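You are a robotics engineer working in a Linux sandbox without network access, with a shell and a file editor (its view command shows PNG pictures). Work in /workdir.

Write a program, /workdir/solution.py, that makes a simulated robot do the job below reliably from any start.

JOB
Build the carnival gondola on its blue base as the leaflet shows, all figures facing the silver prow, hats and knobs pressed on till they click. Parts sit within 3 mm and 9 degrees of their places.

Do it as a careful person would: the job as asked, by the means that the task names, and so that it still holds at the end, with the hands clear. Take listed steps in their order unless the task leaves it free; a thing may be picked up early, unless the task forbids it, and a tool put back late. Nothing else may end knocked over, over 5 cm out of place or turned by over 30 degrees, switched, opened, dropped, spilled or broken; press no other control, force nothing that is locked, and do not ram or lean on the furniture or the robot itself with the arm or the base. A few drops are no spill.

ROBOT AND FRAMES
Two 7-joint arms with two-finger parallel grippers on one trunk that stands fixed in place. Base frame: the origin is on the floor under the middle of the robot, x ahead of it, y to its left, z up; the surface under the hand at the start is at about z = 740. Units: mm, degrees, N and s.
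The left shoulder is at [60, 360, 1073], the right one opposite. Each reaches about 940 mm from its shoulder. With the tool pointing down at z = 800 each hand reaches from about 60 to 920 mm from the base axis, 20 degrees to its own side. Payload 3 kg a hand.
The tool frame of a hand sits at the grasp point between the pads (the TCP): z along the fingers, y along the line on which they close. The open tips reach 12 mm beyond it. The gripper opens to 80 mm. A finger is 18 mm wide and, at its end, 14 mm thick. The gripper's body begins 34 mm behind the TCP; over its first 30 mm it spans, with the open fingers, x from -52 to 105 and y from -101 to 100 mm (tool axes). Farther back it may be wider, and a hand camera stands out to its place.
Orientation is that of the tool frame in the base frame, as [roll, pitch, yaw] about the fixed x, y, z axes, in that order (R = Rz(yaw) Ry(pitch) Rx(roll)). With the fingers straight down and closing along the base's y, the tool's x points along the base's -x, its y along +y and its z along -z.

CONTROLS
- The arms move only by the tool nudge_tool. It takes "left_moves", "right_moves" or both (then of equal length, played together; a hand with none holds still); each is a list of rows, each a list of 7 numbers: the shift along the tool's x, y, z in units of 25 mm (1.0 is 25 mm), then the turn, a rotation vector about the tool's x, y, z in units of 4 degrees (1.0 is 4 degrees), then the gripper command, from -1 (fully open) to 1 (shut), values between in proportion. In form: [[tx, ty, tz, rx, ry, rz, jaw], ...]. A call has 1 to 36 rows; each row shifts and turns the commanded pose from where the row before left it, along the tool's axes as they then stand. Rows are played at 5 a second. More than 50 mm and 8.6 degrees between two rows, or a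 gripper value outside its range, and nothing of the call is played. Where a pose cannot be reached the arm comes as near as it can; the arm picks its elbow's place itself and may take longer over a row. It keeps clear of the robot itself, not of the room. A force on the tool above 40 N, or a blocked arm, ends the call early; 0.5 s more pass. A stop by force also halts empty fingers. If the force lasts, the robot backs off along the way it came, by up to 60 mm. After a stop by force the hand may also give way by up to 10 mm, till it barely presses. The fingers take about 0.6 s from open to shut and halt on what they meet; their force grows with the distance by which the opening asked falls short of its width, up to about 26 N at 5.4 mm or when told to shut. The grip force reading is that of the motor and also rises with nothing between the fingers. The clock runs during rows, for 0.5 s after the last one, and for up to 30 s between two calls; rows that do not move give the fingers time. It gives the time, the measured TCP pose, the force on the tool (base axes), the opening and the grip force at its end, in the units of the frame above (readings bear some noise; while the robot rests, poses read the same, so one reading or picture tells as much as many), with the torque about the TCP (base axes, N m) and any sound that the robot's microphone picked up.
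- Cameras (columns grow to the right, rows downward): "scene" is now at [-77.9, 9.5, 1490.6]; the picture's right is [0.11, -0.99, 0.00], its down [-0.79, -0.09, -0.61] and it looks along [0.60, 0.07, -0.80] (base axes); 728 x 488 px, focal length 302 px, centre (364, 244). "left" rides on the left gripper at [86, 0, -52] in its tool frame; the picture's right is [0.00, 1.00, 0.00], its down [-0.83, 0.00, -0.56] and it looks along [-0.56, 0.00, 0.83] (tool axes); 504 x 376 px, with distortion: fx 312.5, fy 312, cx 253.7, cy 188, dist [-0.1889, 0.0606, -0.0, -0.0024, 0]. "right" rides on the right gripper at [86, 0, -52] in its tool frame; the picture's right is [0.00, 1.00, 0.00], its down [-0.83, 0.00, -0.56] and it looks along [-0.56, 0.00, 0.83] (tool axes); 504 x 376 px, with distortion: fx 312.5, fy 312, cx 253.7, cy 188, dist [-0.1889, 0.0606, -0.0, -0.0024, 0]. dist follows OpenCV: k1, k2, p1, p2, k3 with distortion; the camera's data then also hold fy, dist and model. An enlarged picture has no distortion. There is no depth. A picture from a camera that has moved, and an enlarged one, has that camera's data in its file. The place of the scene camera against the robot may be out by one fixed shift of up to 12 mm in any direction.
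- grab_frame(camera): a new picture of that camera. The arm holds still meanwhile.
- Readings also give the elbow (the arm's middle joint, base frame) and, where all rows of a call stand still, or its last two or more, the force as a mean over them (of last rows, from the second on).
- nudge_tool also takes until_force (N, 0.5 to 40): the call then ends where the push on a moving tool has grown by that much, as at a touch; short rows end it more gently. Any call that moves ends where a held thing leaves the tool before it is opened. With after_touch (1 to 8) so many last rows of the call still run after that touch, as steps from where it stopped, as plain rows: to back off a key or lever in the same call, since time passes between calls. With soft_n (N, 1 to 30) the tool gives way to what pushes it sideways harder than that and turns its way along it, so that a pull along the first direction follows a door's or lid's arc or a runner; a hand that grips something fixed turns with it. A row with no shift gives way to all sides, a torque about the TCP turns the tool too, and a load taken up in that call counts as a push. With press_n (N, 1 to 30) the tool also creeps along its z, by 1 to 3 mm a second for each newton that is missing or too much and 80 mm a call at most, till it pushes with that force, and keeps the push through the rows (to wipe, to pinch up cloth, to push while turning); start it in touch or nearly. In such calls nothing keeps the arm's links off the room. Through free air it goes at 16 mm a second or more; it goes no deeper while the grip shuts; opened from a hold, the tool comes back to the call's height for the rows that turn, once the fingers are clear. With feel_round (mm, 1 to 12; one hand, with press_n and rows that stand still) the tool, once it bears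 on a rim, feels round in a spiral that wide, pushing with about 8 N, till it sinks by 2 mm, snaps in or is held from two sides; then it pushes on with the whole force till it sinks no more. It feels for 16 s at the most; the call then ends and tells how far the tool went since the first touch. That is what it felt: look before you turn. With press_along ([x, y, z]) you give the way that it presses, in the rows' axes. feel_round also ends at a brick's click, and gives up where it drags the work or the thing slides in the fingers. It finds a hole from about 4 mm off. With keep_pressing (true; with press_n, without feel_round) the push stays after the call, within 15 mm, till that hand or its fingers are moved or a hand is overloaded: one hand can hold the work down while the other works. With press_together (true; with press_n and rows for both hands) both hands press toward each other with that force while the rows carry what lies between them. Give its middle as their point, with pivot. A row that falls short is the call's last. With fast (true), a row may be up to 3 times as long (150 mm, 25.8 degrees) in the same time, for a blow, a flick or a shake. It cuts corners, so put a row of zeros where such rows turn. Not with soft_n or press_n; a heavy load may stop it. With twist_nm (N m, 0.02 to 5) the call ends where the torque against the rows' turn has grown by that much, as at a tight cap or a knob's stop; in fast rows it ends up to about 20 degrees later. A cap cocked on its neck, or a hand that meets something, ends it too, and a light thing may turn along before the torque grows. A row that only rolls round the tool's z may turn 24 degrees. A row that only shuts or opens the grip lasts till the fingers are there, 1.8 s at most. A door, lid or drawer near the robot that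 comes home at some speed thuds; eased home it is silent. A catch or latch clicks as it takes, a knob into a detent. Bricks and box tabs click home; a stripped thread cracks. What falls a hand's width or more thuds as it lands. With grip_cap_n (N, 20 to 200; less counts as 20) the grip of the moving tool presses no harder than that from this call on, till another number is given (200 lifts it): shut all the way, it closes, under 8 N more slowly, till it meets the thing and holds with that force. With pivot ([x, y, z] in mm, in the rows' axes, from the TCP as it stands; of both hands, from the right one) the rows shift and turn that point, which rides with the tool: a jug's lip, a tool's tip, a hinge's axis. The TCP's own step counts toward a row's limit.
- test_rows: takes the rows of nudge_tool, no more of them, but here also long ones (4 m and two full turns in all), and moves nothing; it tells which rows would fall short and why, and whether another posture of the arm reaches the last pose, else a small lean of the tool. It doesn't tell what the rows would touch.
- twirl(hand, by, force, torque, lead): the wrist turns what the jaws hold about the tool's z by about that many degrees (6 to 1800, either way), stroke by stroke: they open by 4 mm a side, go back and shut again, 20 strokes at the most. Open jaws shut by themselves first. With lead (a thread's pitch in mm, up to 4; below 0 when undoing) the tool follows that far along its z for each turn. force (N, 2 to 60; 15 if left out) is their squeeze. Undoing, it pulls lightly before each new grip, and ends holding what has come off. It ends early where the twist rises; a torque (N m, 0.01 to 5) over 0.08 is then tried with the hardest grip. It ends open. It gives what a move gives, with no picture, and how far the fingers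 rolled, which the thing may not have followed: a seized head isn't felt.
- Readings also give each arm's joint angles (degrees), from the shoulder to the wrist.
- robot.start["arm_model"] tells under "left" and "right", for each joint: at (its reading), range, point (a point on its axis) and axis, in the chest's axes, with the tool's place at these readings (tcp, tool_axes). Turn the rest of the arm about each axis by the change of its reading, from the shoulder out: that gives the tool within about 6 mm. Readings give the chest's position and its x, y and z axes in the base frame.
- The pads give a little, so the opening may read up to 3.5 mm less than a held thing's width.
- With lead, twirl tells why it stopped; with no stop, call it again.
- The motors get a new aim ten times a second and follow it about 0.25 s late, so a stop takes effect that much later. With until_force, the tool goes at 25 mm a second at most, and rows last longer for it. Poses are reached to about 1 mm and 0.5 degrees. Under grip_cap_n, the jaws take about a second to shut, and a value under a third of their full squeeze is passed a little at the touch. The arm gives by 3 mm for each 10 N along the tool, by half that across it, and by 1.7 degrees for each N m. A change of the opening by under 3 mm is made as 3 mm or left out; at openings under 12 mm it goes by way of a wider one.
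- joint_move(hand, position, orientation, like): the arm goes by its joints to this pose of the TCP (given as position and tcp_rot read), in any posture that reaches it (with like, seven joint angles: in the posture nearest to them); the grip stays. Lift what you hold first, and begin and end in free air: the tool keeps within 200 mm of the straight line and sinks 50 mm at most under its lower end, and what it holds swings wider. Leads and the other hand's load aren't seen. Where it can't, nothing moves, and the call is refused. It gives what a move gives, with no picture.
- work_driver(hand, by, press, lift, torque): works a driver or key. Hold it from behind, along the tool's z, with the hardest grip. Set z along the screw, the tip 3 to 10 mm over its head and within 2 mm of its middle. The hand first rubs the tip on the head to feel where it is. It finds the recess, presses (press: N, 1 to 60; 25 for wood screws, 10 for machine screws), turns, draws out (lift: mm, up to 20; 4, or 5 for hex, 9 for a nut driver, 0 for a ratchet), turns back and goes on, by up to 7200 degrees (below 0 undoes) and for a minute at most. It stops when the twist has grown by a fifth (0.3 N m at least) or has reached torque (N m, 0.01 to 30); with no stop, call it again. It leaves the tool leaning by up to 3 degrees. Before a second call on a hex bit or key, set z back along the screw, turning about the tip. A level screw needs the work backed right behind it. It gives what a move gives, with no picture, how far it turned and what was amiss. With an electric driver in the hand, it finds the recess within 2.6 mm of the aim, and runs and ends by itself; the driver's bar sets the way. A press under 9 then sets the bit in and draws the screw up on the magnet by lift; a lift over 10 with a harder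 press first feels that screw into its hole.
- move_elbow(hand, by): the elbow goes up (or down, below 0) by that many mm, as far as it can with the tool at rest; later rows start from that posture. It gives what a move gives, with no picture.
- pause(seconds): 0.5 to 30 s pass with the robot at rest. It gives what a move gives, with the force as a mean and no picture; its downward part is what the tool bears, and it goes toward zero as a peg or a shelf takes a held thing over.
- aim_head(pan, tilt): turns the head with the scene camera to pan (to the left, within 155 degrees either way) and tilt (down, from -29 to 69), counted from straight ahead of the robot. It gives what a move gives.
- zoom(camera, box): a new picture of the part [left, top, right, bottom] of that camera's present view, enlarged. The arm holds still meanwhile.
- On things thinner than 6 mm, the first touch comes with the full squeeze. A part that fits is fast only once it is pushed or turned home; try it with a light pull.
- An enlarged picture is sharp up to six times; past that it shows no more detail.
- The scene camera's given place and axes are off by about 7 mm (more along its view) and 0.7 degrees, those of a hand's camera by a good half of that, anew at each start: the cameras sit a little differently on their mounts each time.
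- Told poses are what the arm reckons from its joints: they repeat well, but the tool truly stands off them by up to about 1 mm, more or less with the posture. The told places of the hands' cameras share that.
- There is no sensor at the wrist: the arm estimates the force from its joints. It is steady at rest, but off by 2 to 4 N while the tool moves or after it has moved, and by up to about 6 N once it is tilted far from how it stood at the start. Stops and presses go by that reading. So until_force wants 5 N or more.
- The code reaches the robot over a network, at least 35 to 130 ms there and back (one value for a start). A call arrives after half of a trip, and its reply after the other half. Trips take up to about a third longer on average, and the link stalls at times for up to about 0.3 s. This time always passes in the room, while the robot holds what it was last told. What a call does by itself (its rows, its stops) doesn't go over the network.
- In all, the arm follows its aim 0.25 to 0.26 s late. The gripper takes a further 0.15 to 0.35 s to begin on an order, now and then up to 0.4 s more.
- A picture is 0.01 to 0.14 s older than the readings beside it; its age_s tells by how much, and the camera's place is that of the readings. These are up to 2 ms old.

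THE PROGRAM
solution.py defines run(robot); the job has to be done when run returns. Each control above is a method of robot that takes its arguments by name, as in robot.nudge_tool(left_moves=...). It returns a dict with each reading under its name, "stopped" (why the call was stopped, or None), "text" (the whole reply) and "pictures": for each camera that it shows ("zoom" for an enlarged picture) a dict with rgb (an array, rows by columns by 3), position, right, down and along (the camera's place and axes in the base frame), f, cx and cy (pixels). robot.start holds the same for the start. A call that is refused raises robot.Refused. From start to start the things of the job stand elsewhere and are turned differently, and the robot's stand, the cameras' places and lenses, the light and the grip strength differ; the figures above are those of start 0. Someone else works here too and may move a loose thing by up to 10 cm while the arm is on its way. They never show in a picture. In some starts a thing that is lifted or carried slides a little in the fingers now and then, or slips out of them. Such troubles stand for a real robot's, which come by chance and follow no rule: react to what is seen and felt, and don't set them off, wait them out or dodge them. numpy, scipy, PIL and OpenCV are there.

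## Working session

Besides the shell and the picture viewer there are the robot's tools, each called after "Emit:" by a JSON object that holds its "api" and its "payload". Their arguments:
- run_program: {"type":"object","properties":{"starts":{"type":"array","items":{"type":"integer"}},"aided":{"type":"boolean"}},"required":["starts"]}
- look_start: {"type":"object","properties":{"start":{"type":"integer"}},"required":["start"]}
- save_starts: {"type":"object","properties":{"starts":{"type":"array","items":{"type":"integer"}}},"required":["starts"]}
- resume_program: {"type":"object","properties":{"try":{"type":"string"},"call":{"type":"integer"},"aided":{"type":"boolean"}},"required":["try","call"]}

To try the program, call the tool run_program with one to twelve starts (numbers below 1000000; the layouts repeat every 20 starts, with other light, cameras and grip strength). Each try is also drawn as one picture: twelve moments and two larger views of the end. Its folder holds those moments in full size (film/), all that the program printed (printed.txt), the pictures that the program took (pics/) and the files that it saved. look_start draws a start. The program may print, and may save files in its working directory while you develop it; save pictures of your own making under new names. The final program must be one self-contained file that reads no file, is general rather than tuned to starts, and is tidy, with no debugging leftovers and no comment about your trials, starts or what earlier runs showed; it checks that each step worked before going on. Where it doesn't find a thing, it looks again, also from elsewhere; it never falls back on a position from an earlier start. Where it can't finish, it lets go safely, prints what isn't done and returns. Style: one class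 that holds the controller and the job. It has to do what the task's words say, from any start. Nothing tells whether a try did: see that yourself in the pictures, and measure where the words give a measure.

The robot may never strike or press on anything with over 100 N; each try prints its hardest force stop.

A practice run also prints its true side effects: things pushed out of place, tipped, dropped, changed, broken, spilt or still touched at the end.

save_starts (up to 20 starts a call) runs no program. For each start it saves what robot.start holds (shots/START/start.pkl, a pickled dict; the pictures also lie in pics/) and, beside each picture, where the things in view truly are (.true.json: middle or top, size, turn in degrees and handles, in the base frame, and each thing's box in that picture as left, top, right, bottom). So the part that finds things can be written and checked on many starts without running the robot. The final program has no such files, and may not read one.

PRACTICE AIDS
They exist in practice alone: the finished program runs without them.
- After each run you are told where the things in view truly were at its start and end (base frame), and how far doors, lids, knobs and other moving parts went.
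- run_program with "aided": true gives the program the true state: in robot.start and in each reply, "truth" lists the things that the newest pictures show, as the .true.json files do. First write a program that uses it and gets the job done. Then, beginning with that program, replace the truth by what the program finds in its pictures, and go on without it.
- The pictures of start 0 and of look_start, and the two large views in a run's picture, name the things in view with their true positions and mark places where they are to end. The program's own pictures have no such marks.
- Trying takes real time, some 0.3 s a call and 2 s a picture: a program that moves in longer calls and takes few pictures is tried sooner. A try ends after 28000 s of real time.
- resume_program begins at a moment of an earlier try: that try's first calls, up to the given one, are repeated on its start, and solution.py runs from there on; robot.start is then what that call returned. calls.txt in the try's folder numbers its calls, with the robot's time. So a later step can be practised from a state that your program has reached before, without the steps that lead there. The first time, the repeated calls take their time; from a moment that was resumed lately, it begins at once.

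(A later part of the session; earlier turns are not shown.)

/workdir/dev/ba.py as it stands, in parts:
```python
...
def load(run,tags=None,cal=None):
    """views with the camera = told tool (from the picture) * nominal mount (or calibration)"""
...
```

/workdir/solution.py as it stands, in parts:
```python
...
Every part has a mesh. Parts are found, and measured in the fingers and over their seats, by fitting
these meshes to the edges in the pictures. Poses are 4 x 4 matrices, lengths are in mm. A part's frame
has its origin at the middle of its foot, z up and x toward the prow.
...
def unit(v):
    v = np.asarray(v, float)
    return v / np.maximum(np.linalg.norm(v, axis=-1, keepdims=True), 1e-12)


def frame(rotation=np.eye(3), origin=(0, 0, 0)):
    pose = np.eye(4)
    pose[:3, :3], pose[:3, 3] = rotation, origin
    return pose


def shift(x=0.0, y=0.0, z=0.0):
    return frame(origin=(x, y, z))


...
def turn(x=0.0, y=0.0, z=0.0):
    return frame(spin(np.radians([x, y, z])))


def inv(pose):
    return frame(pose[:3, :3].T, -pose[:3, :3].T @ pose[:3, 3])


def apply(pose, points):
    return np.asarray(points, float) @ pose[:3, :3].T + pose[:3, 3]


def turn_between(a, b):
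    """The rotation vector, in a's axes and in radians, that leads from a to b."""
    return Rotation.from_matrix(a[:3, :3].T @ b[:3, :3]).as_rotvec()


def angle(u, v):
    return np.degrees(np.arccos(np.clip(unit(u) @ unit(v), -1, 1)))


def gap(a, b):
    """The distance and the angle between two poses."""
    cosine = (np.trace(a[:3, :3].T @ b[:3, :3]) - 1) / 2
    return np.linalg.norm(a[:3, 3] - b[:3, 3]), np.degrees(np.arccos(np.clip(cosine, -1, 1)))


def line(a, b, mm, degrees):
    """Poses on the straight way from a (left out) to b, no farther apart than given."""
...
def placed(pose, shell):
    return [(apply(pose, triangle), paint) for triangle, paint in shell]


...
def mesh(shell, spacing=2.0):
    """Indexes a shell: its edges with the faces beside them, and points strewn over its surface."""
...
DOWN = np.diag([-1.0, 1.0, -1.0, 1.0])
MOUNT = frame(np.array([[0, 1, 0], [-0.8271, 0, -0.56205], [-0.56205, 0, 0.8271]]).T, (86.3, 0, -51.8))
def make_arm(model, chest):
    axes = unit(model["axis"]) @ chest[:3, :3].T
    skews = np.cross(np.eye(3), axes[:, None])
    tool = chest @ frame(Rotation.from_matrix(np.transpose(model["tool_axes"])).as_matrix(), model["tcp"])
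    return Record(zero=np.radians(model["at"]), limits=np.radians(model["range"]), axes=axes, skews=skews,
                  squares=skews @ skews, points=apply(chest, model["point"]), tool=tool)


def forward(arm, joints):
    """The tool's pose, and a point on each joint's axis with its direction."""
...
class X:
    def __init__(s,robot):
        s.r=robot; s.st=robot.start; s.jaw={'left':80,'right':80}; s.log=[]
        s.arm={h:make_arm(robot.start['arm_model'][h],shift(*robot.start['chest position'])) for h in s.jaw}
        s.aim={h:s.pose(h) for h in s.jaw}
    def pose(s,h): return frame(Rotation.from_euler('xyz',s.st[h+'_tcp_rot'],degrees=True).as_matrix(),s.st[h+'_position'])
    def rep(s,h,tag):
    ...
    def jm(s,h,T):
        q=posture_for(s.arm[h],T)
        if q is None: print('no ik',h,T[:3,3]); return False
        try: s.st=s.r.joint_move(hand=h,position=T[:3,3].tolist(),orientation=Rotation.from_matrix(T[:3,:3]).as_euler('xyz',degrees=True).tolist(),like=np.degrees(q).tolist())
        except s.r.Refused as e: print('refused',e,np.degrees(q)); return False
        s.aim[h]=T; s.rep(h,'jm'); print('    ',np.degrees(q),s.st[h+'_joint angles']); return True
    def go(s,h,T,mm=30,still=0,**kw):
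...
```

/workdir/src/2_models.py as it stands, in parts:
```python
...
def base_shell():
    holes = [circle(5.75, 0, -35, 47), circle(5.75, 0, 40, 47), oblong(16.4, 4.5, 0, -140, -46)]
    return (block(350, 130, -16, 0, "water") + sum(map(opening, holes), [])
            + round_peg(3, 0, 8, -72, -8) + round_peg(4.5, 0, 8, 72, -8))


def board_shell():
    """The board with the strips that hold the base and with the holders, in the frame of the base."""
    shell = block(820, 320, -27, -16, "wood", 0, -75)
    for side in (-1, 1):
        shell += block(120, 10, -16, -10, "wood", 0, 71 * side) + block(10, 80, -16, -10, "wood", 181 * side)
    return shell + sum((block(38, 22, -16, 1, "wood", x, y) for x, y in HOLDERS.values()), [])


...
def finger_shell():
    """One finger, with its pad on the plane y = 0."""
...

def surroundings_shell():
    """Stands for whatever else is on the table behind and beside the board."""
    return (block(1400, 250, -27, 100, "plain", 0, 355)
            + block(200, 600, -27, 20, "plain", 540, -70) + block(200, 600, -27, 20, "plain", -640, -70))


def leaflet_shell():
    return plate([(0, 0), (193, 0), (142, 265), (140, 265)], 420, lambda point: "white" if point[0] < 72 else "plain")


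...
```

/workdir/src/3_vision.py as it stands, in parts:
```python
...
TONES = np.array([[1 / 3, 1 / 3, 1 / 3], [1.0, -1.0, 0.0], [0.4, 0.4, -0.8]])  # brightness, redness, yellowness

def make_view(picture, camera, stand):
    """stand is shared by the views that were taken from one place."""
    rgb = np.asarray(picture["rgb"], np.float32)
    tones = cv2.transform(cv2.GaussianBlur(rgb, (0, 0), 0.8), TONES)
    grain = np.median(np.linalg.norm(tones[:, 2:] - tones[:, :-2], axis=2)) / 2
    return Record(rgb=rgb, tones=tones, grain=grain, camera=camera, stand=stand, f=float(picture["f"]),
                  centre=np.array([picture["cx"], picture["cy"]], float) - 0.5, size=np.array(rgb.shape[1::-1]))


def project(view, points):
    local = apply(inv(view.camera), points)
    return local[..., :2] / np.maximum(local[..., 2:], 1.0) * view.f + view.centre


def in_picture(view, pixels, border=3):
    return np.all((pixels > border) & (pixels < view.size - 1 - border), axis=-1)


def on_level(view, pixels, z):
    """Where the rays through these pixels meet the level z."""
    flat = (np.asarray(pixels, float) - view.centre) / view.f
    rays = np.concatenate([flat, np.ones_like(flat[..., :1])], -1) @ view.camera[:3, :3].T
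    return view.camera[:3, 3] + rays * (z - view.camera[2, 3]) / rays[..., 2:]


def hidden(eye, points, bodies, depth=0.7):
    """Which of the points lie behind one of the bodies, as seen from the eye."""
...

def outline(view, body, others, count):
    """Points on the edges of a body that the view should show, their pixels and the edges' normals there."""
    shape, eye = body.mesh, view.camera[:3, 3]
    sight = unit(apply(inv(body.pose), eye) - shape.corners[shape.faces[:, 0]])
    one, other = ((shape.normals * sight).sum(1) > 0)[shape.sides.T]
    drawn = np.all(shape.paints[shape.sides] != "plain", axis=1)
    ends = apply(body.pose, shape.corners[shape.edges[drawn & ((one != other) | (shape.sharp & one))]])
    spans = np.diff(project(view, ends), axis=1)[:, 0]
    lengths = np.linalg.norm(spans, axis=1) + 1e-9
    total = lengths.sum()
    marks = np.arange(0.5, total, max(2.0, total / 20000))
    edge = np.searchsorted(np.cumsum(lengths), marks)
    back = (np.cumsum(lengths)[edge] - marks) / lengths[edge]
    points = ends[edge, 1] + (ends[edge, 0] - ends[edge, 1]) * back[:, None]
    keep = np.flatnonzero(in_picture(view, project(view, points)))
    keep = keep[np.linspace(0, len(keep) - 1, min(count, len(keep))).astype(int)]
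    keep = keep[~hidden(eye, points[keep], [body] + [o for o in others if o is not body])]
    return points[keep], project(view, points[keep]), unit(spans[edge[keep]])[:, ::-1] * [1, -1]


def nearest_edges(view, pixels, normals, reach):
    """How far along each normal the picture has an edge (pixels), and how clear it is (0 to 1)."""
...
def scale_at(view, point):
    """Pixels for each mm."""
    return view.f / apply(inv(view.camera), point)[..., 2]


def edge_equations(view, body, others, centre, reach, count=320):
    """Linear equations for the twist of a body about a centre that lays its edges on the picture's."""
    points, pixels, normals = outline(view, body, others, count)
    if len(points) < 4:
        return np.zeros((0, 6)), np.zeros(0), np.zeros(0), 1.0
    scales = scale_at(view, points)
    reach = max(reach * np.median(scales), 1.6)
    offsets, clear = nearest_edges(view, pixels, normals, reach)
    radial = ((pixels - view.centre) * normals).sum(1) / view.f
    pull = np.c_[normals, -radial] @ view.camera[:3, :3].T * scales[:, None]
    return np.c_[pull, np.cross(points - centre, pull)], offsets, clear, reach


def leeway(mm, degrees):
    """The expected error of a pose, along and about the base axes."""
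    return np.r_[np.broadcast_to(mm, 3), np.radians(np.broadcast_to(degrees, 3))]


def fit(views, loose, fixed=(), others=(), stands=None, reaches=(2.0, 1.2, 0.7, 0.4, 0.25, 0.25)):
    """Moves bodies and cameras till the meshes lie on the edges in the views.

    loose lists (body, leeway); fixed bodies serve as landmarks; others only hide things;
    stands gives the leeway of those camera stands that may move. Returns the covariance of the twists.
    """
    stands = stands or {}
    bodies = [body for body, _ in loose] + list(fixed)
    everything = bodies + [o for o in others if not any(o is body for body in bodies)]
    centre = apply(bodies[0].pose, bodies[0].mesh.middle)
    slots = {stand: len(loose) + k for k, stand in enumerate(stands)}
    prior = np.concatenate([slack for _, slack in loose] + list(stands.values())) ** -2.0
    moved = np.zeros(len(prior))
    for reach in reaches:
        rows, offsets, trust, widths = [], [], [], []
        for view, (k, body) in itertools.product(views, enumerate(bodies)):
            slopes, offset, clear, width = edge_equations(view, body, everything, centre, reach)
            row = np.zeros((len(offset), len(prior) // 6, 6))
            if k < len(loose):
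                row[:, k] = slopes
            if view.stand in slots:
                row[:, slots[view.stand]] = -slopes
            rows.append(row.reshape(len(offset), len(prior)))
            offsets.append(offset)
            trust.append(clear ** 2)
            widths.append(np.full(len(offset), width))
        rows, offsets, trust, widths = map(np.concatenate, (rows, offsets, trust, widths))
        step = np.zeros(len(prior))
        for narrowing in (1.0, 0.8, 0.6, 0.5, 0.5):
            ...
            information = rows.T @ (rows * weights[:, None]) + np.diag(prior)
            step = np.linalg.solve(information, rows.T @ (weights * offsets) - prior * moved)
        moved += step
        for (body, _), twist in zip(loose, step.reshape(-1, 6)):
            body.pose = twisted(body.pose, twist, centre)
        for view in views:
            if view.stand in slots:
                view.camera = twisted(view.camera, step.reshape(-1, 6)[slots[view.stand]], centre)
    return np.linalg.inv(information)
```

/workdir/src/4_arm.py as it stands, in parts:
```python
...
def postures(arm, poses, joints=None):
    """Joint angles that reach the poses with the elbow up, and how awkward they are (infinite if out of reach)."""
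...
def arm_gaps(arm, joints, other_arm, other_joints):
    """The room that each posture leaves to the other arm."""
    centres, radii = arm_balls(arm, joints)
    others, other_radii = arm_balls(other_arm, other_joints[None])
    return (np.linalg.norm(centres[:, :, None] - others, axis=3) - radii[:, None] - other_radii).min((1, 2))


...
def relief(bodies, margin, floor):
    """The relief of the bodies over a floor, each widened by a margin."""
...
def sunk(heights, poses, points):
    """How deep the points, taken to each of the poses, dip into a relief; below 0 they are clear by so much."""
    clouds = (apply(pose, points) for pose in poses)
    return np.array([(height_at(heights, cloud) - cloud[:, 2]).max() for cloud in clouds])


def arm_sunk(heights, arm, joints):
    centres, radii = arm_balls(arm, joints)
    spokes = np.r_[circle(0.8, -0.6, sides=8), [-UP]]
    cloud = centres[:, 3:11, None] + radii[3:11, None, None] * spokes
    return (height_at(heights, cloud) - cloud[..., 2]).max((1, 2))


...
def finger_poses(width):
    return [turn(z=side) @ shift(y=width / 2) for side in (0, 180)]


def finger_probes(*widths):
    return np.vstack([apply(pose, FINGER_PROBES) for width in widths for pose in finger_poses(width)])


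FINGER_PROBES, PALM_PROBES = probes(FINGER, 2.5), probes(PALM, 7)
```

```bash
cd /workdir && python3 - <<'E'
s=open('src/3_vision.py').read()
i=s.index('def make_view'); j=s.index('def project')
s=s[:i]+'''def make_view(rgb, camera, f, centre, scene=(), **more):
    """scene lists the bodies that may hide things in this view."""
    tones = cv2.transform(cv2.GaussianBlur(rgb.astype(np.float32), (0, 0), 0.8), TONES)
    grain = np.median(np.linalg.norm(tones[::4, 2:] - tones[::4, :-2], axis=2)) / 2
    return Record(rgb=rgb, tones=tones, grain=grain, camera=camera, f=f, centre=centre, size=np.array(rgb.shape[1::-1]),
                  scene=scene, **more)


def told_camera(picture):
    axes = np.transpose([picture["right"], picture["down"], picture["along"]])
    return frame(Rotation.from_matrix(axes).as_matrix(), picture["position"])


def body_at(body, pose):
    return Record(name=body.name, mesh=body.mesh, pose=pose)


def middle_of(body):
    return apply(body.pose, body.mesh.middle)


def around(body, margin):
    """Points that enclose a body with a margin."""
    return (apply(body.pose, body.mesh.corners)[:, None] + margin * np.r_[np.eye(3), -np.eye(3)]).reshape(-1, 3)


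'''+s[j:]
s=s.replace('def outline(view, body, others, count):','def outline(view, body, count):')
s=s.replace('hidden(eye, points[keep], [body] + [o for o in others if o is not body])','hidden(eye, points[keep], scene_with(view.scene, body))')
s=s.replace('def outline(','''def scene_with(scene, body):
    return [body] + [other for other in scene if other.name != body.name and other.pose is not None]


def outline(''')
s=s.replace('def edge_equations(view, body, others, centre, reach, count=320):','def edge_equations(view, body, centre, reach):').replace('outline(view, body, others, count)','outline(view, body, 400)')
i=s.index('def fit('); j=s.index('    slots = {stand')
s=s[:i]+'''def fit(views, loose, stands=(), landmarks=lambda view: [], reaches=(2.0, 1.2, 0.7, 0.4, 0.25, 0.25)):
    """Moves bodies and cameras till the meshes lie on the edges in the views.

    loose lists (body, leeway). stands lists (views, leeway) for views whose cameras may move as one.
    landmarks gives the bodies in a view whose poses are sure. Edges are looked for within the reaches (mm).
    """
    bodies = [body for body, _ in loose]
    centre = middle_of((bodies + landmarks(views[0]))[0])
'''+s[j:]
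s=s.replace('''slots = {stand: len(loose) + k for k, stand in enumerate(stands)}
    prior = np.concatenate([slack for _, slack in loose] + list(stands.values())) ** -2.0''','''slots = {id(view): len(loose) + k for k, (group, _) in enumerate(stands) for view in group}
    prior = np.concatenate([slack for _, slack in [*loose, *stands]]) ** -2.0
    sights = [(view, k, body) for view in views for k, body in enumerate(bodies + landmarks(view))]''')
s=s.replace('for view, (k, body) in itertools.product(views, enumerate(bodies)):','for view, k, body in sights:').replace('edge_equations(view, body, everything, centre, reach)','edge_equations(view, body, centre, reach)').replace('view.stand','id(view)')
s=s.replace('''    return np.linalg.inv(information)
''','')
open('src/3_vision.py','w').write(s)
E
cat > src/3b_search.py <<'E'
PAINTS = {"black": None}


def paint_map(rgb, paint):
    return np.clip((90 - rgb.max(-1)) / 30, 0, 1)


def shrunk(view, middle, radius, density):
    """The part of a view round a point, with no more than so many pixels for each mm."""
    factor = min(1.0, density / scale_at(view, middle))
    corners = project(view, middle + radius * np.array(list(itertools.product((-1, 1), repeat=3))))
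    low, high = corners.min(0) * factor - 4, corners.max(0) * factor + 4
    small = cv2.resize(view.rgb, None, fx=factor, fy=factor, interpolation=cv2.INTER_AREA)
    rgb = cv2.warpAffine(small, np.c_[np.eye(2), -low.round()], tuple((high - low).astype(int)), borderMode=cv2.BORDER_REPLICATE)
    eye = view.camera[:3, 3]
    near = [body for body in view.scene if body.pose is not None and np.linalg.norm(
        np.cross(middle_of(body) - eye, unit(middle - eye))) < body.mesh.radius + radius]
    return make_view(rgb, view.camera, view.f * factor, (view.centre + 0.5) * factor - 0.5 - low.round(), near)


def edge_maps(view):
    """How clear an edge there is at or beside each pixel, for eight directions."""
    across, down = cv2.Sobel(view.tones, -1, 1, 0) / 8, cv2.Sobel(view.tones, -1, 0, 1) / 8
    slopes = np.array([np.linalg.norm(across * np.cos(a) + down * np.sin(a), axis=2)
                       for a in np.arange(8, dtype=np.float32) * np.pi / 8])
    strength = np.maximum(slopes - np.roll(slopes, 4, 0) - 0.5 * view.grain, 0)
    return strength / (strength + 0.04 * (view.tones[..., 0] + 24))


def paint_spots(view, body, count):
    """Pixels where the view should show the body's paints, and these paints."""
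    shape, eye = body.mesh, view.camera[:3, 3]
    faces, spots = shape.skin_faces[:4 * count], shape.skin[:4 * count]
    facing = (shape.normals[faces] * unit(apply(inv(body.pose), eye) - spots)).sum(1) > 0.35
    keep = np.flatnonzero(facing & np.isin(shape.paints[faces], list(PAINTS)))[:count]
    points = apply(body.pose, spots[keep])
    seen = in_picture(view, project(view, points)) & ~hidden(eye, points, scene_with(view.scene, body))
    return project(view, points[seen]), shape.paints[faces[keep[seen]]]


def grid(step, *reaches):
    """Offsets along the three axes, up to the reaches either way."""
    return np.array(list(itertools.product(*(step * np.arange(-(r // step), r // step + 1) for r in reaches))))


def density_for(body):
    """The pixels for each mm at which a body is searched for."""
    return max(28 / body.mesh.radius, 0.35)


def seek(views, body, poses, offsets, density=None):
    """Shifts each pose by the offset with which the body best matches the views. Returns (score, pose), best first."""
    middles = np.array([apply(pose, body.mesh.middle) for pose in poses])
    middle = middles.mean(0)
    radius = body.mesh.radius + np.abs(middles - middle).max() + np.abs(offsets).max()
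    paints = sorted(set(body.mesh.paints) & set(PAINTS))
    scores = np.zeros((len(poses), len(offsets)))
    for view in views:
        view = shrunk(view, middle, radius, density or density_for(body))
        layers = np.array([*edge_maps(view), *(paint_map(view.rgb.astype(np.float32), paint) for paint in paints)], np.float32)
        strides = [1, view.size[0]]
        moves = (project(view, middle + offsets) - project(view, middle)).round().astype(int) @ strides
        moves, move_of = np.unique(moves, return_inverse=True)

        def response(pixels, layer):
            cells = pixels.round().astype(int) @ strides + layer * view.size.prod()
            return layers.take(cells[:, None] + moves, mode="clip").sum(0)[move_of] / (len(cells) + 6)

        for k, pose in enumerate(poses):
            _, pixels, normals = outline(view, body_at(body, pose), 110)
            edges = response(pixels, np.round(np.arctan2(normals[:, 1], normals[:, 0]) * 8 / np.pi).astype(int) % 8)
            pixels, names = paint_spots(view, body_at(body, pose), 70)
            scores[k] += (edges + response(pixels, np.searchsorted(paints, names))) / 2 if paints else edges
    best = scores.max(1) / len(views)
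    return [(best[k], shift(*offsets[scores[k].argmax()]) @ poses[k]) for k in np.argsort(-best)]


def edge_match(view, body):
    """The share of the body's edges that the view shows where they should be."""
    points, pixels, normals = outline(view, body, 500)
    if not len(points):
        return 0.0
    tolerance = max(1.0, 0.3 * np.median(scale_at(view, points)))
    offsets, clear = nearest_edges(view, pixels, normals, 1.5 * tolerance)
    return (clear * np.exp(-(offsets / tolerance) ** 2)).sum() / (len(points) + 10)


def blue_slab(view):
    """The pose of the blue patch that is most like the base in size, but for a half turn."""
    red, green, blue = np.moveaxis(view.rgb.astype(np.float32), 2, 0)
    mask = ((blue > 1.12 * green) & (blue > 1.5 * red) & (blue > 40)).astype(np.uint8)
    outlines, _ = cv2.findContours(cv2.morphologyEx(mask, cv2.MORPH_CLOSE, np.ones((3, 3))), cv2.RETR_EXTERNAL, cv2.CHAIN_APPROX_SIMPLE)
    slabs = [cv2.minAreaRect(on_level(view, pixels[:, 0], TABLE + 27)[:, :2].astype(np.float32)) for pixels in outlines]
    slabs = [(abs(max(size) - 350) + abs(min(size) - 130), *centre, way + 90 * (size[0] < size[1])) for centre, size, way in slabs]
    misfit, x, y, way = min(slabs, default=(np.inf, 0, 0, 0))
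    return shift(x, y, TABLE + 27) @ turn(z=way) if misfit < 70 else None


TABLE = 740.0


E
cat > src/6_job.py <<'E'
# --------------------------------------------------------------------------------------------- job


class Trouble(Exception):
    pass


class GondolaBuilder:
    def __init__(self, robot):
        self.robot, self.reading = robot, robot.start
        pictures = robot.start["pictures"]
        chest = frame(np.transpose(robot.start["chest axes"]), robot.start["chest position"])
        self.hands = [Record(name=name, arm=make_arm(robot.start["arm_model"][name], chest), lens=pictures[name],
                             mount=MOUNT, jaw=80.0, load=None, hold=None) for name in ("left", "right")]
        for hand, other in zip(self.hands, self.hands[::-1]):
            hand.aim, hand.other = self.tool(hand), other
            hand.bias = shift(*(hand.aim @ MOUNT)[:3, 3] - hand.lens["position"])
        self.head = Record(name="scene", lens=pictures["scene"], camera=told_camera(pictures["scene"]))
        self.table = TABLE
        self.settled = True
        self.parts = kit()
        self.base, self.board, self.leaflet, self.surroundings = (
            Record(name=name, mesh=mesh(shell, 20), pose=None, done=True)
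            for name, shell in (("base", base_shell()), ("board", board_shell()), ("leaflet", leaflet_shell()),
                                ("surroundings", surroundings_shell())))
        named = {thing.name: thing for thing in [self.base, *self.parts]}
        for part in self.parts:
            part.parent = named[part.parent]

    # readings

    def tool(self, hand):
        rotation = Rotation.from_euler("xyz", self.reading[hand.name + "_tcp_rot"], degrees=True)
        return frame(rotation.as_matrix(), self.reading[hand.name + "_position"])

    def joints(self, hand):
        return np.radians(self.reading[hand.name + "_joint angles"])

    def width(self, hand):
        return self.reading[hand.name + "_width"]

    def gripper(self, hand, tool):
        """The bodies of the two fingers and of the palm."""
        shapes = [(FINGER, pose) for pose in finger_poses(self.width(hand))] + [(PALM, np.eye(4))]
        return [Record(name=(hand.name, k), mesh=shape, pose=tool @ pose) for k, (shape, pose) in enumerate(shapes)]

    def things(self, *left_out):
        """All that is known to stand on the table."""
        names = [thing.name for thing in (*left_out, *(hand.load for hand in self.hands)) if thing]
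        return [thing for thing in (self.base, self.board, self.leaflet, *self.parts)
                if thing.pose is not None and thing.name not in names]

    # moves

    def note(self, reading):
        self.reading, self.settled = reading, False
        for hand in self.hands:
            if hand.load:
                hand.load.pose = self.tool(hand) @ hand.hold

    def glide(self, hand, *legs, **options):
        """Moves the tool along straight legs, each a goal and the mm for a row. Tells whether it got there."""
        poses = [hand.aim]
        for goal, mm in legs:
            poses += line(poses[-1], goal, mm, min(mm, 6))
        for first in range(0, len(poses) - 1, 36):
            stretch = poses[first:first + 37]
            rows = [[*(inv(a) @ b)[:3, 3] / 25, *np.degrees(turn_between(a, b)) / 4, 1 - hand.jaw / 40]
                    for a, b in zip(stretch, stretch[1:])]
            self.reading = self.robot.nudge_tool(**{hand.name + "_moves": np.array(rows).tolist()}, **options)
            stopped = self.reading["stopped"]
            hand.aim = self.tool(hand) if stopped else stretch[-1]
            self.note(self.reading)
            if stopped:
                return False
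        return True

    def set_jaw(self, hand, width):
        hand.jaw = min(width, 80.0)
        self.glide(hand, (hand.aim, 1), (hand.aim, 1))

    def route(self, hand, goal):
        """The lowest clear way across to a place over the goal: its poses, their postures and the room for the other arm."""
        arm, start = hand.arm, hand.aim
        heights = relief(self.things() + [self.surroundings] * (self.surroundings.pose is not None), 20,
                         self.table + (0 if hand.load else 65))
        points = np.vstack([PALM_PROBES[::5], finger_probes(self.width(hand))[::8]])
        if hand.load:
            points = np.vstack([points, apply(hand.hold, hand.load.mesh.skin[:500])])
        level = min(start[2, 3], goal[2, 3])
        while level < self.table + 500:
            ends = np.array([shift(z=max(level - pose[2, 3], 0)) @ pose for pose in (start, goal)])
            (first,), _ = postures(arm, ends[:1], self.joints(hand)[None])
            (last,), (awkward,) = postures(arm, ends[1:], postures(arm, [goal])[0])
            if np.isinf(awkward):
                return None
            length = max(gap(*ends)[0], 90 * np.abs(last - first).max())
            count = 1 + int(length / (120 if hand.load else 320))
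            seeds = np.linspace(first, last, count + 1)
            poses = forward(arm, seeds)[0]
            straight = poses.copy()
            straight[:, :3, 3] = np.linspace(*ends[:, :3, 3], count + 1)
            joints, awkward = postures(arm, straight, seeds)
            reached = np.isfinite(awkward)
            poses[reached], seeds[reached] = straight[reached], joints[reached]
            poses[[0, -1]] = ends
            passed = np.vstack([np.linspace(a, b, 3 + int(length / count / 18)) for a, b in zip(seeds, seeds[1:])])
            short = 18 + max(sunk(heights, forward(arm, passed)[0], points).max(), arm_sunk(heights, arm, passed).max())
            if short <= 0:
                room = arm_gaps(arm, passed, hand.other.arm, self.joints(hand.other))
                return Record(poses=poses, joints=seeds, crowded=room.min() < min(room[0] - 5, 10))
            level += max(short, 10)
        return None

    def travel(self, hand, goal):
        """Takes the hand up as far as needed, across by its joints, and down to the goal."""
        route = self.route(hand, goal)
        if route and route.crowded and not hand.other.load:
            self.park(hand.other)
        if not route:
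            raise Trouble("no clear way")
        if route.poses[0][2, 3] > hand.aim[2, 3] + 1:
            self.glide(hand, (route.poses[0], 15 if hand.load else 30))
        for pose, joints in zip(route.poses[1:], route.joints[1:]):
            angles = Rotation.from_matrix(pose[:3, :3]).as_euler("xyz", degrees=True)
            self.reading = self.robot.joint_move(hand=hand.name, position=pose[:3, 3].tolist(), orientation=angles.tolist(),
                                                 like=np.degrees(joints).tolist())
            hand.aim = self.tool(hand) if self.reading["stopped"] else pose
            self.note(self.reading)
            if self.reading["stopped"]:
                raise Trouble(self.reading["stopped"])
        if hand.aim[2, 3] > goal[2, 3] + 0.1 and not self.glide(hand, (goal, 12)):
            raise Trouble(self.reading["stopped"])

    def park(self, hand):
        rest = shift(360, np.sign(hand.arm.points[0, 1]) * 500, self.table + 340) @ DOWN
        if gap(hand.aim, rest)[0] > 5:
            self.travel(hand, rest)

    # pictures

    def camera(self, eye):
        return eye.camera if eye is self.head else self.tool(eye) @ eye.mount

    def lens_pixels(self, eye, points):
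        """Where points are in the plain picture of a camera."""
        local = apply(inv(self.camera(eye)), points)
        flat = np.clip(local[:, :2] / np.maximum(local[:, 2:], 1), -1.3, 1.3)
        k1, k2 = eye.lens.get("dist", (0, 0))[:2]
        square = (flat ** 2).sum(1, keepdims=True)
        return flat * (1 + k1 * square + k2 * square ** 2) * eye.lens["f"] + [eye.lens["cx"], eye.lens["cy"]]

    def picture(self, eye, points, enlarged=1.0):
        """A view of the points by the head or a hand, joined from several pictures if one is not enlarged enough."""
        if not self.settled:
            self.note(self.robot.pause(seconds=0.6))
            self.settled = True
        size = np.array(eye.lens["rgb"].shape[1::-1])
        pixels = self.lens_pixels(eye, points).clip(0, size)
        low, high = pixels.min(0), pixels.max(0)
        box = np.ceil(size * np.clip(((high - low + 4) / size).max(), 1 / 6, 1 / enlarged))
        counts = np.where(enlarged > 1, np.maximum(np.ceil((high - low) / (0.9 * box)), 1), 1).astype(int)
        tiles = []
        for cell in np.ndindex(*counts):
            corner = (low + high - box) / 2 + 0.9 * box * (cell - (counts - 1) / 2)
            corner = corner.round().clip(0, size - box)
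            reply = self.robot.zoom(camera=eye.name, box=np.r_[corner, corner + box].astype(int).tolist())
            tiles.append(reply["pictures"]["zoom"])
        f = tiles[0]["f"]
        starts = np.array([[-tile["cx"] * f / tile["f"], -tile["cy"] * f / tile["f"]] for tile in tiles])
        whole = np.max([start + size * f / tile["f"] for start, tile in zip(starts, tiles)], 0) - starts.min(0)
        rgb = np.zeros((*whole.round().astype(int)[::-1], 3), np.uint8)
        for start, tile in zip(starts - starts.min(0), tiles):
            factor = f / tile["f"]
            cv2.warpAffine(np.asarray(tile["rgb"], np.uint8), np.c_[factor * np.eye(2), start + (factor - 1) / 2],
                           rgb.shape[1::-1], rgb, borderMode=cv2.BORDER_TRANSPARENT)
        tools = {hand.name: self.tool(hand) for hand in self.hands}
        if eye is not self.head:
            tools[eye.name] = eye.bias @ told_camera(tiles[0]) @ inv(MOUNT)
        grippers = {hand.name: self.gripper(hand, tools[hand.name]) for hand in self.hands}
        scene = [self.base, self.board, self.leaflet, *self.parts, *grippers["left"], *grippers["right"]]
        camera = eye.camera if eye is self.head else tools[eye.name] @ eye.mount
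        return make_view(rgb, camera, f, -starts.min(0) - 0.5, scene, tools=tools, grippers=grippers)

    def viewpoints(self, hand, target, rises, distances):
        """Clear poses from which the hand's camera looks down on the target at these angles, with their costs."""
        sight = hand.mount @ turn(x=-8)
        poses = np.array([shift(*target) @ turn(z=way) @ DOWN @ turn(y=rise - 48) @ shift(*-apply(sight, [0, 0, distance]))
                          for way in range(0, 360, 15) for rise in rises for distance in distances])
        joints, costs = postures(hand.arm, poses)
        heights = relief(self.things() + [self.surroundings], 20, self.table + 65)
        costs[np.maximum(sunk(heights, poses, np.r_[PALM_PROBES[::5], finger_probes(80)[::8]]),
                         arm_sunk(heights, hand.arm, joints)) > -22] = np.inf
        room = arm_gaps(hand.arm, joints, hand.other.arm, self.joints(hand.other))
        costs += np.where(room < 25, np.inf if hand.other.load else 1.0, 0) + 0.1 * np.abs(joints - self.joints(hand)).max(1)
        return [(cost, pose) for cost, pose in zip(costs, poses) if np.isfinite(cost)]

    def take_stand(self, hands, target, rises, distances, drawback):
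        """Takes one of the hands to where its camera has the least drawback, and returns that hand."""
        stands = [(cost + drawback((pose @ hand.mount)[:3, 3]), hand, pose)
                  for hand in hands for cost, pose in self.viewpoints(hand, target, rises, distances)]
        for _, hand, pose in sorted(stands, key=lambda stand: stand[0])[:25]:
            route = self.route(hand, pose)
            if route and not (route.crowded and hand.other.load):
                self.travel(hand, pose)
                return hand
        raise Trouble("no place to look from")

    # getting ready

    def calibrate(self, hand):
        """Finds where the camera sits on the hand from pictures of the fingers."""
        def finger_views(width, groups, margin):
            self.set_jaw(hand, width)
            fingers = self.gripper(hand, self.tool(hand))
            return [self.picture(hand, np.vstack([around(fingers[k], margin) for k in group])) for group in groups]

        def adjust(views, slack, reaches):
            fit(views, [], [(views, slack)], lambda view: view.grippers[hand.name][:2], reaches)
            hand.mount = inv(views[0].tools[hand.name]) @ views[0].camera

        view, = finger_views(30, [(0, 1)], 14)
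        shell = sum((placed(pose, finger_shell()) for pose in finger_poses(self.width(hand))), [])
        view.scene, tool, axes = [], view.tools[hand.name], view.camera[:3, :3]
        poses = [shift(*depth * axes[:, 2]) @ tool for depth in range(-18, 19, 3)]
        _, pose = seek([view], Record(name="fingers", mesh=mesh(shell)), poses, grid(0.7, 18, 18, 0) @ axes.T, 1.5)[0]
        view.camera = tool @ inv(pose) @ view.camera
        adjust([view], leeway(3, 0.2), (2, 1.5, 1, 0.6, 0.4))
        views = finger_views(4, [(0, 1)], 1) + finger_views(42, [(0,), (1,)], 1) + finger_views(80, [(0,), (1,)], 1)
        adjust(views, leeway(2, 0.5), (1, 0.7, 0.5, 0.3, 0.2, 0.15, 0.15))
        return np.mean([max(edge_match(view, finger) for finger in view.grippers[hand.name][:2]) for view in views])

    def find_base(self):
        view = self.picture(self.head, [[x, y, self.table] for x in (250, 1000) for y in (-450, 450)])
        pose = blue_slab(view)
        if pose is None:
            raise Trouble("the base is not to be seen")
        both = Record(name="base", mesh=mesh(base_shell() + board_shell(), 20))
        guesses = [body_at(both, pose @ turn(z=way)) for way in (0, 180)]
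        for guess in guesses:
            fit([view], [(guess, leeway(10, [0.7, 0.7, 3]))], reaches=(12, 8, 5, 3, 2, 2))
        self.set_base(max(guesses, key=lambda guess: edge_match(view, guess)).pose)
        return view

    def set_base(self, pose):
        self.base.pose = self.board.pose = self.surroundings.pose = shift(*pose[:3, 3]) @ turn(z=np.degrees(np.arctan2(pose[1, 0], pose[0, 0])))

    def get_ready(self):
        overview = self.find_base()
        views = []
        for hand in self.hands:
            side = np.sign(hand.arm.points[0, 1])
            self.park(hand.other)
            self.travel(hand, shift(*self.base.pose[:3, 3] + [-20, side * 90, 260]) @ turn(z=-90 * side) @ DOWN @ turn(y=30))
            print("calib", self.calibrate(hand))
            views.append(self.picture(hand, around(self.base, 20)))
        guess = body_at(self.base, self.base.pose)
        _, guess.pose = seek(views, guess, [shift(z=z) @ guess.pose @ turn(z=way) for z in range(-24, 25, 8) for way in (-1.5, 0, 1.5)],
                             grid(2, 30, 30, 4), 0.5)[0]
        fit(views, [(guess, leeway(5, [0.02, 0.02, 1]))], [([view], leeway(0.4, 0.08)) for view in views], reaches=(5, 3, 2, 1, 1))
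        print("base", guess.pose[:3, 3], [edge_match(view, guess) for view in views])
        self.set_base(guess.pose)
        self.table = self.base.pose[2, 3] - 26.8
        fit([overview], [], [([overview], leeway(12, 1))], lambda view: [self.base, self.board], (20, 12, 8, 5, 3, 2, 2))
        self.head.camera = overview.camera


E
cat > dev/rec.py <<'E'
import pickle,time,os,sys,traceback
np.set_printoptions(precision=2,suppress=True,linewidth=220)
def pv(T): return np.r_[T[:3,3],np.degrees(Rotation.from_matrix(T[:3,:3]).as_rotvec())]
class Rec:
    """records all calls; pictures are kept as PNG bytes"""
    def __init__(s,robot):
        s._r=robot; s.start=robot.start; s.Refused=robot.Refused; s._f=open('rec.pkl','wb'); s.n=0; s._put('start',{},robot.start)
    def _put(s,name,kw,o):
        if isinstance(o,dict):
            o=dict(o); o['pictures']={k:dict(p,rgb=cv2.imencode('.png',np.asarray(p['rgb'],np.uint8),[cv2.IMWRITE_PNG_COMPRESSION,1])[1]) for k,p in (o.get('pictures') or {}).items()}
        pickle.dump((name,kw,o),s._f); s._f.flush()
    def __getattr__(s,name):
        def call(**kw):
            s.n+=1
            try: o=getattr(s._r,name)(**kw)
            except s.Refused as e: s._put(name,kw,str(e)); print('   REFUSED',s.n,name,e); raise
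            s._put(name,kw,o); s.last=o
            extra=[l for l in o['text'].split('\n') if l and not l.startswith(('left_','right_','chest','head','t:','stops so far')) and 'joints allow' not in l] if name!='zoom' else []
            if extra: print('   #',s.n,name,extra)
            return o
        return call
E
cat > dev/collect.py <<'E'
def run(robot):
    robot=Rec(robot); j=GondolaBuilder(robot); D={}
    def keep(v):
        d=dict(vars(v)); d.pop('tones'); d.pop('scene'); d.pop('grippers'); d['widths']={h.name:j.width(h) for h in j.hands}; return d
    try:
        j.get_ready()
        for h in j.hands: print(pv(inv(MOUNT)@h.mount)); j.park(h)
        truth={}
        zoom=robot.zoom
        def z(**kw):
            o=zoom(**kw)
            for t in o.get('truth') or []: truth[t['name'],tuple(np.round(np.array(t['centre'])/8)) if 'knob' in t['name'] else 0]=t
            return o
        robot.zoom=z
        D['base']=j.base.pose
        D['leaf']=keep(j.picture(j.head,apply(j.base.pose,[[x,y,z] for x in(-350,350) for y,z in((120,-27),(420,260))])))
        D['survey']=keep(j.picture(j.head,apply(j.base.pose,[[x,y,z] for x in(-520,470) for y,z in((-280,-27),(230,20))]),4.5))
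        D['truth']=list(truth.values()); D['close']=[]
        for t in D['truth']:
            if any(w in t['name'] for w in('base','leaflet','pole','curl','black hat')): continue
            P=np.array(t['centre']); r=np.linalg.norm(t['size'])/2+8; vs=[]
            for k in range(2):
                h=j.take_stand(j.hands,P,[48],[280],lambda eye:sum(3*max(0,1-angle(eye-P,v['camera'][:3,3]-P)/55) for v in vs))
                vs.append(keep(j.picture(h,P+r*np.r_[np.eye(3),-np.eye(3)])))
            D['close'].append((t,vs,robot.last.get('truth')))
    except Exception: traceback.print_exc(file=sys.stdout)
    pickle.dump(D,open('data.pkl','wb')); print(j.reading['t'],time.process_time()); print(' '*3000)
E
cat src/*.py dev/rec.py dev/collect.py > solution.py; python3 -c "import solution"
```

```text
(no output)
```

Emit:
{"api": "run_program", "payload": {"starts": [0], "aided": true}}

```text
start 0: the program did not end by itself; ended at 9 s after 7 calls; force stops 0; side effects: none; picture: runs/009_start0/film.png
truly, at the start (base frame, mm): gondola hull middle [389.0, 73.0, 773.0], turned -81.0 degrees; red seat middle [553.0, 463.0, 766.0], turned 57.0 degrees; pink lady figure middle [377.0, 273.0, 776.0], turned -52.0 degrees; purple gentleman figure middle [634.0, 384.0, 765.0], turned 30.0 degrees; striped gondolier figure middle [490.0, 332.0, 776.0], turned 160.0 degrees; silver prow comb middle [583.0, -220.0, 793.0], turned -90.0 degrees; gold stern curl middle [523.0, -211.0, 783.0], turned -90.0 degrees; wooden oar middle [463.0, -230.0, 797.0], turned -90.0 degrees; little lantern middle [664.0, -273.0, 764.0], turned 150.0 degrees; red striped pole middle [533.0, -315.0, 810.0], turned -90.0 degrees; blue striped pole middle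 [468.0, -315.0, 810.0], turned -90.0 degrees; straw hat middle [626.0, 304.0, 752.0], turned 29.0 degrees; black hat middle [533.0, 379.0, 757.0], turned -90.0 degrees; gold knob middle [658.0, -308.0, 747.0], turned 66.0 degrees; gondola leaflet middle [831.0, -7.0, 873.0], turned -92.0 degrees; canal base middle [533.0, 30.0, 763.0], turned -90.0 degrees
truly, at the end (base frame, mm): gondola hull middle [389.0, 73.0, 773.0], turned -81.0 degrees; red seat middle [553.0, 463.0, 766.0], turned 57.0 degrees; pink lady figure middle [377.0, 273.0, 776.0], turned -52.0 degrees; purple gentleman figure middle [634.0, 384.0, 765.0], turned 30.0 degrees; striped gondolier figure middle [490.0, 332.0, 776.0], turned 160.0 degrees; silver prow comb middle [583.0, -220.0, 793.0], turned -90.0 degrees; gold stern curl middle [523.0, -211.0, 783.0], turned -90.0 degrees; wooden oar middle [463.0, -230.0, 797.0], turned -90.0 degrees; little lantern middle [664.0, -273.0, 764.0], turned 150.0 degrees; red striped pole middle [533.0, -315.0, 810.0], turned -90.0 degrees; blue striped pole middle [468.0, -315.0, 810.0], turned -90.0 degrees; straw hat middle [626.0, 304.0, 752.0], turned 29.0 degrees; black hat middle [533.0, 379.0, 757.0], turned -90.0 degrees; gold knob middle [658.0, -308.0, 747.0], turned 66.0 degrees; canal base middle [533.0, 30.0, 763.0], turned -90.0 degrees; gondola work board middle [458.0, 30.0, 754.0], turned -90.0 degrees
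```

```bash
cd /workdir; cut -c1-400 runs/009_start0/printed.txt | grep -v '^ *$' | head -40
```

```text
(no output)
```

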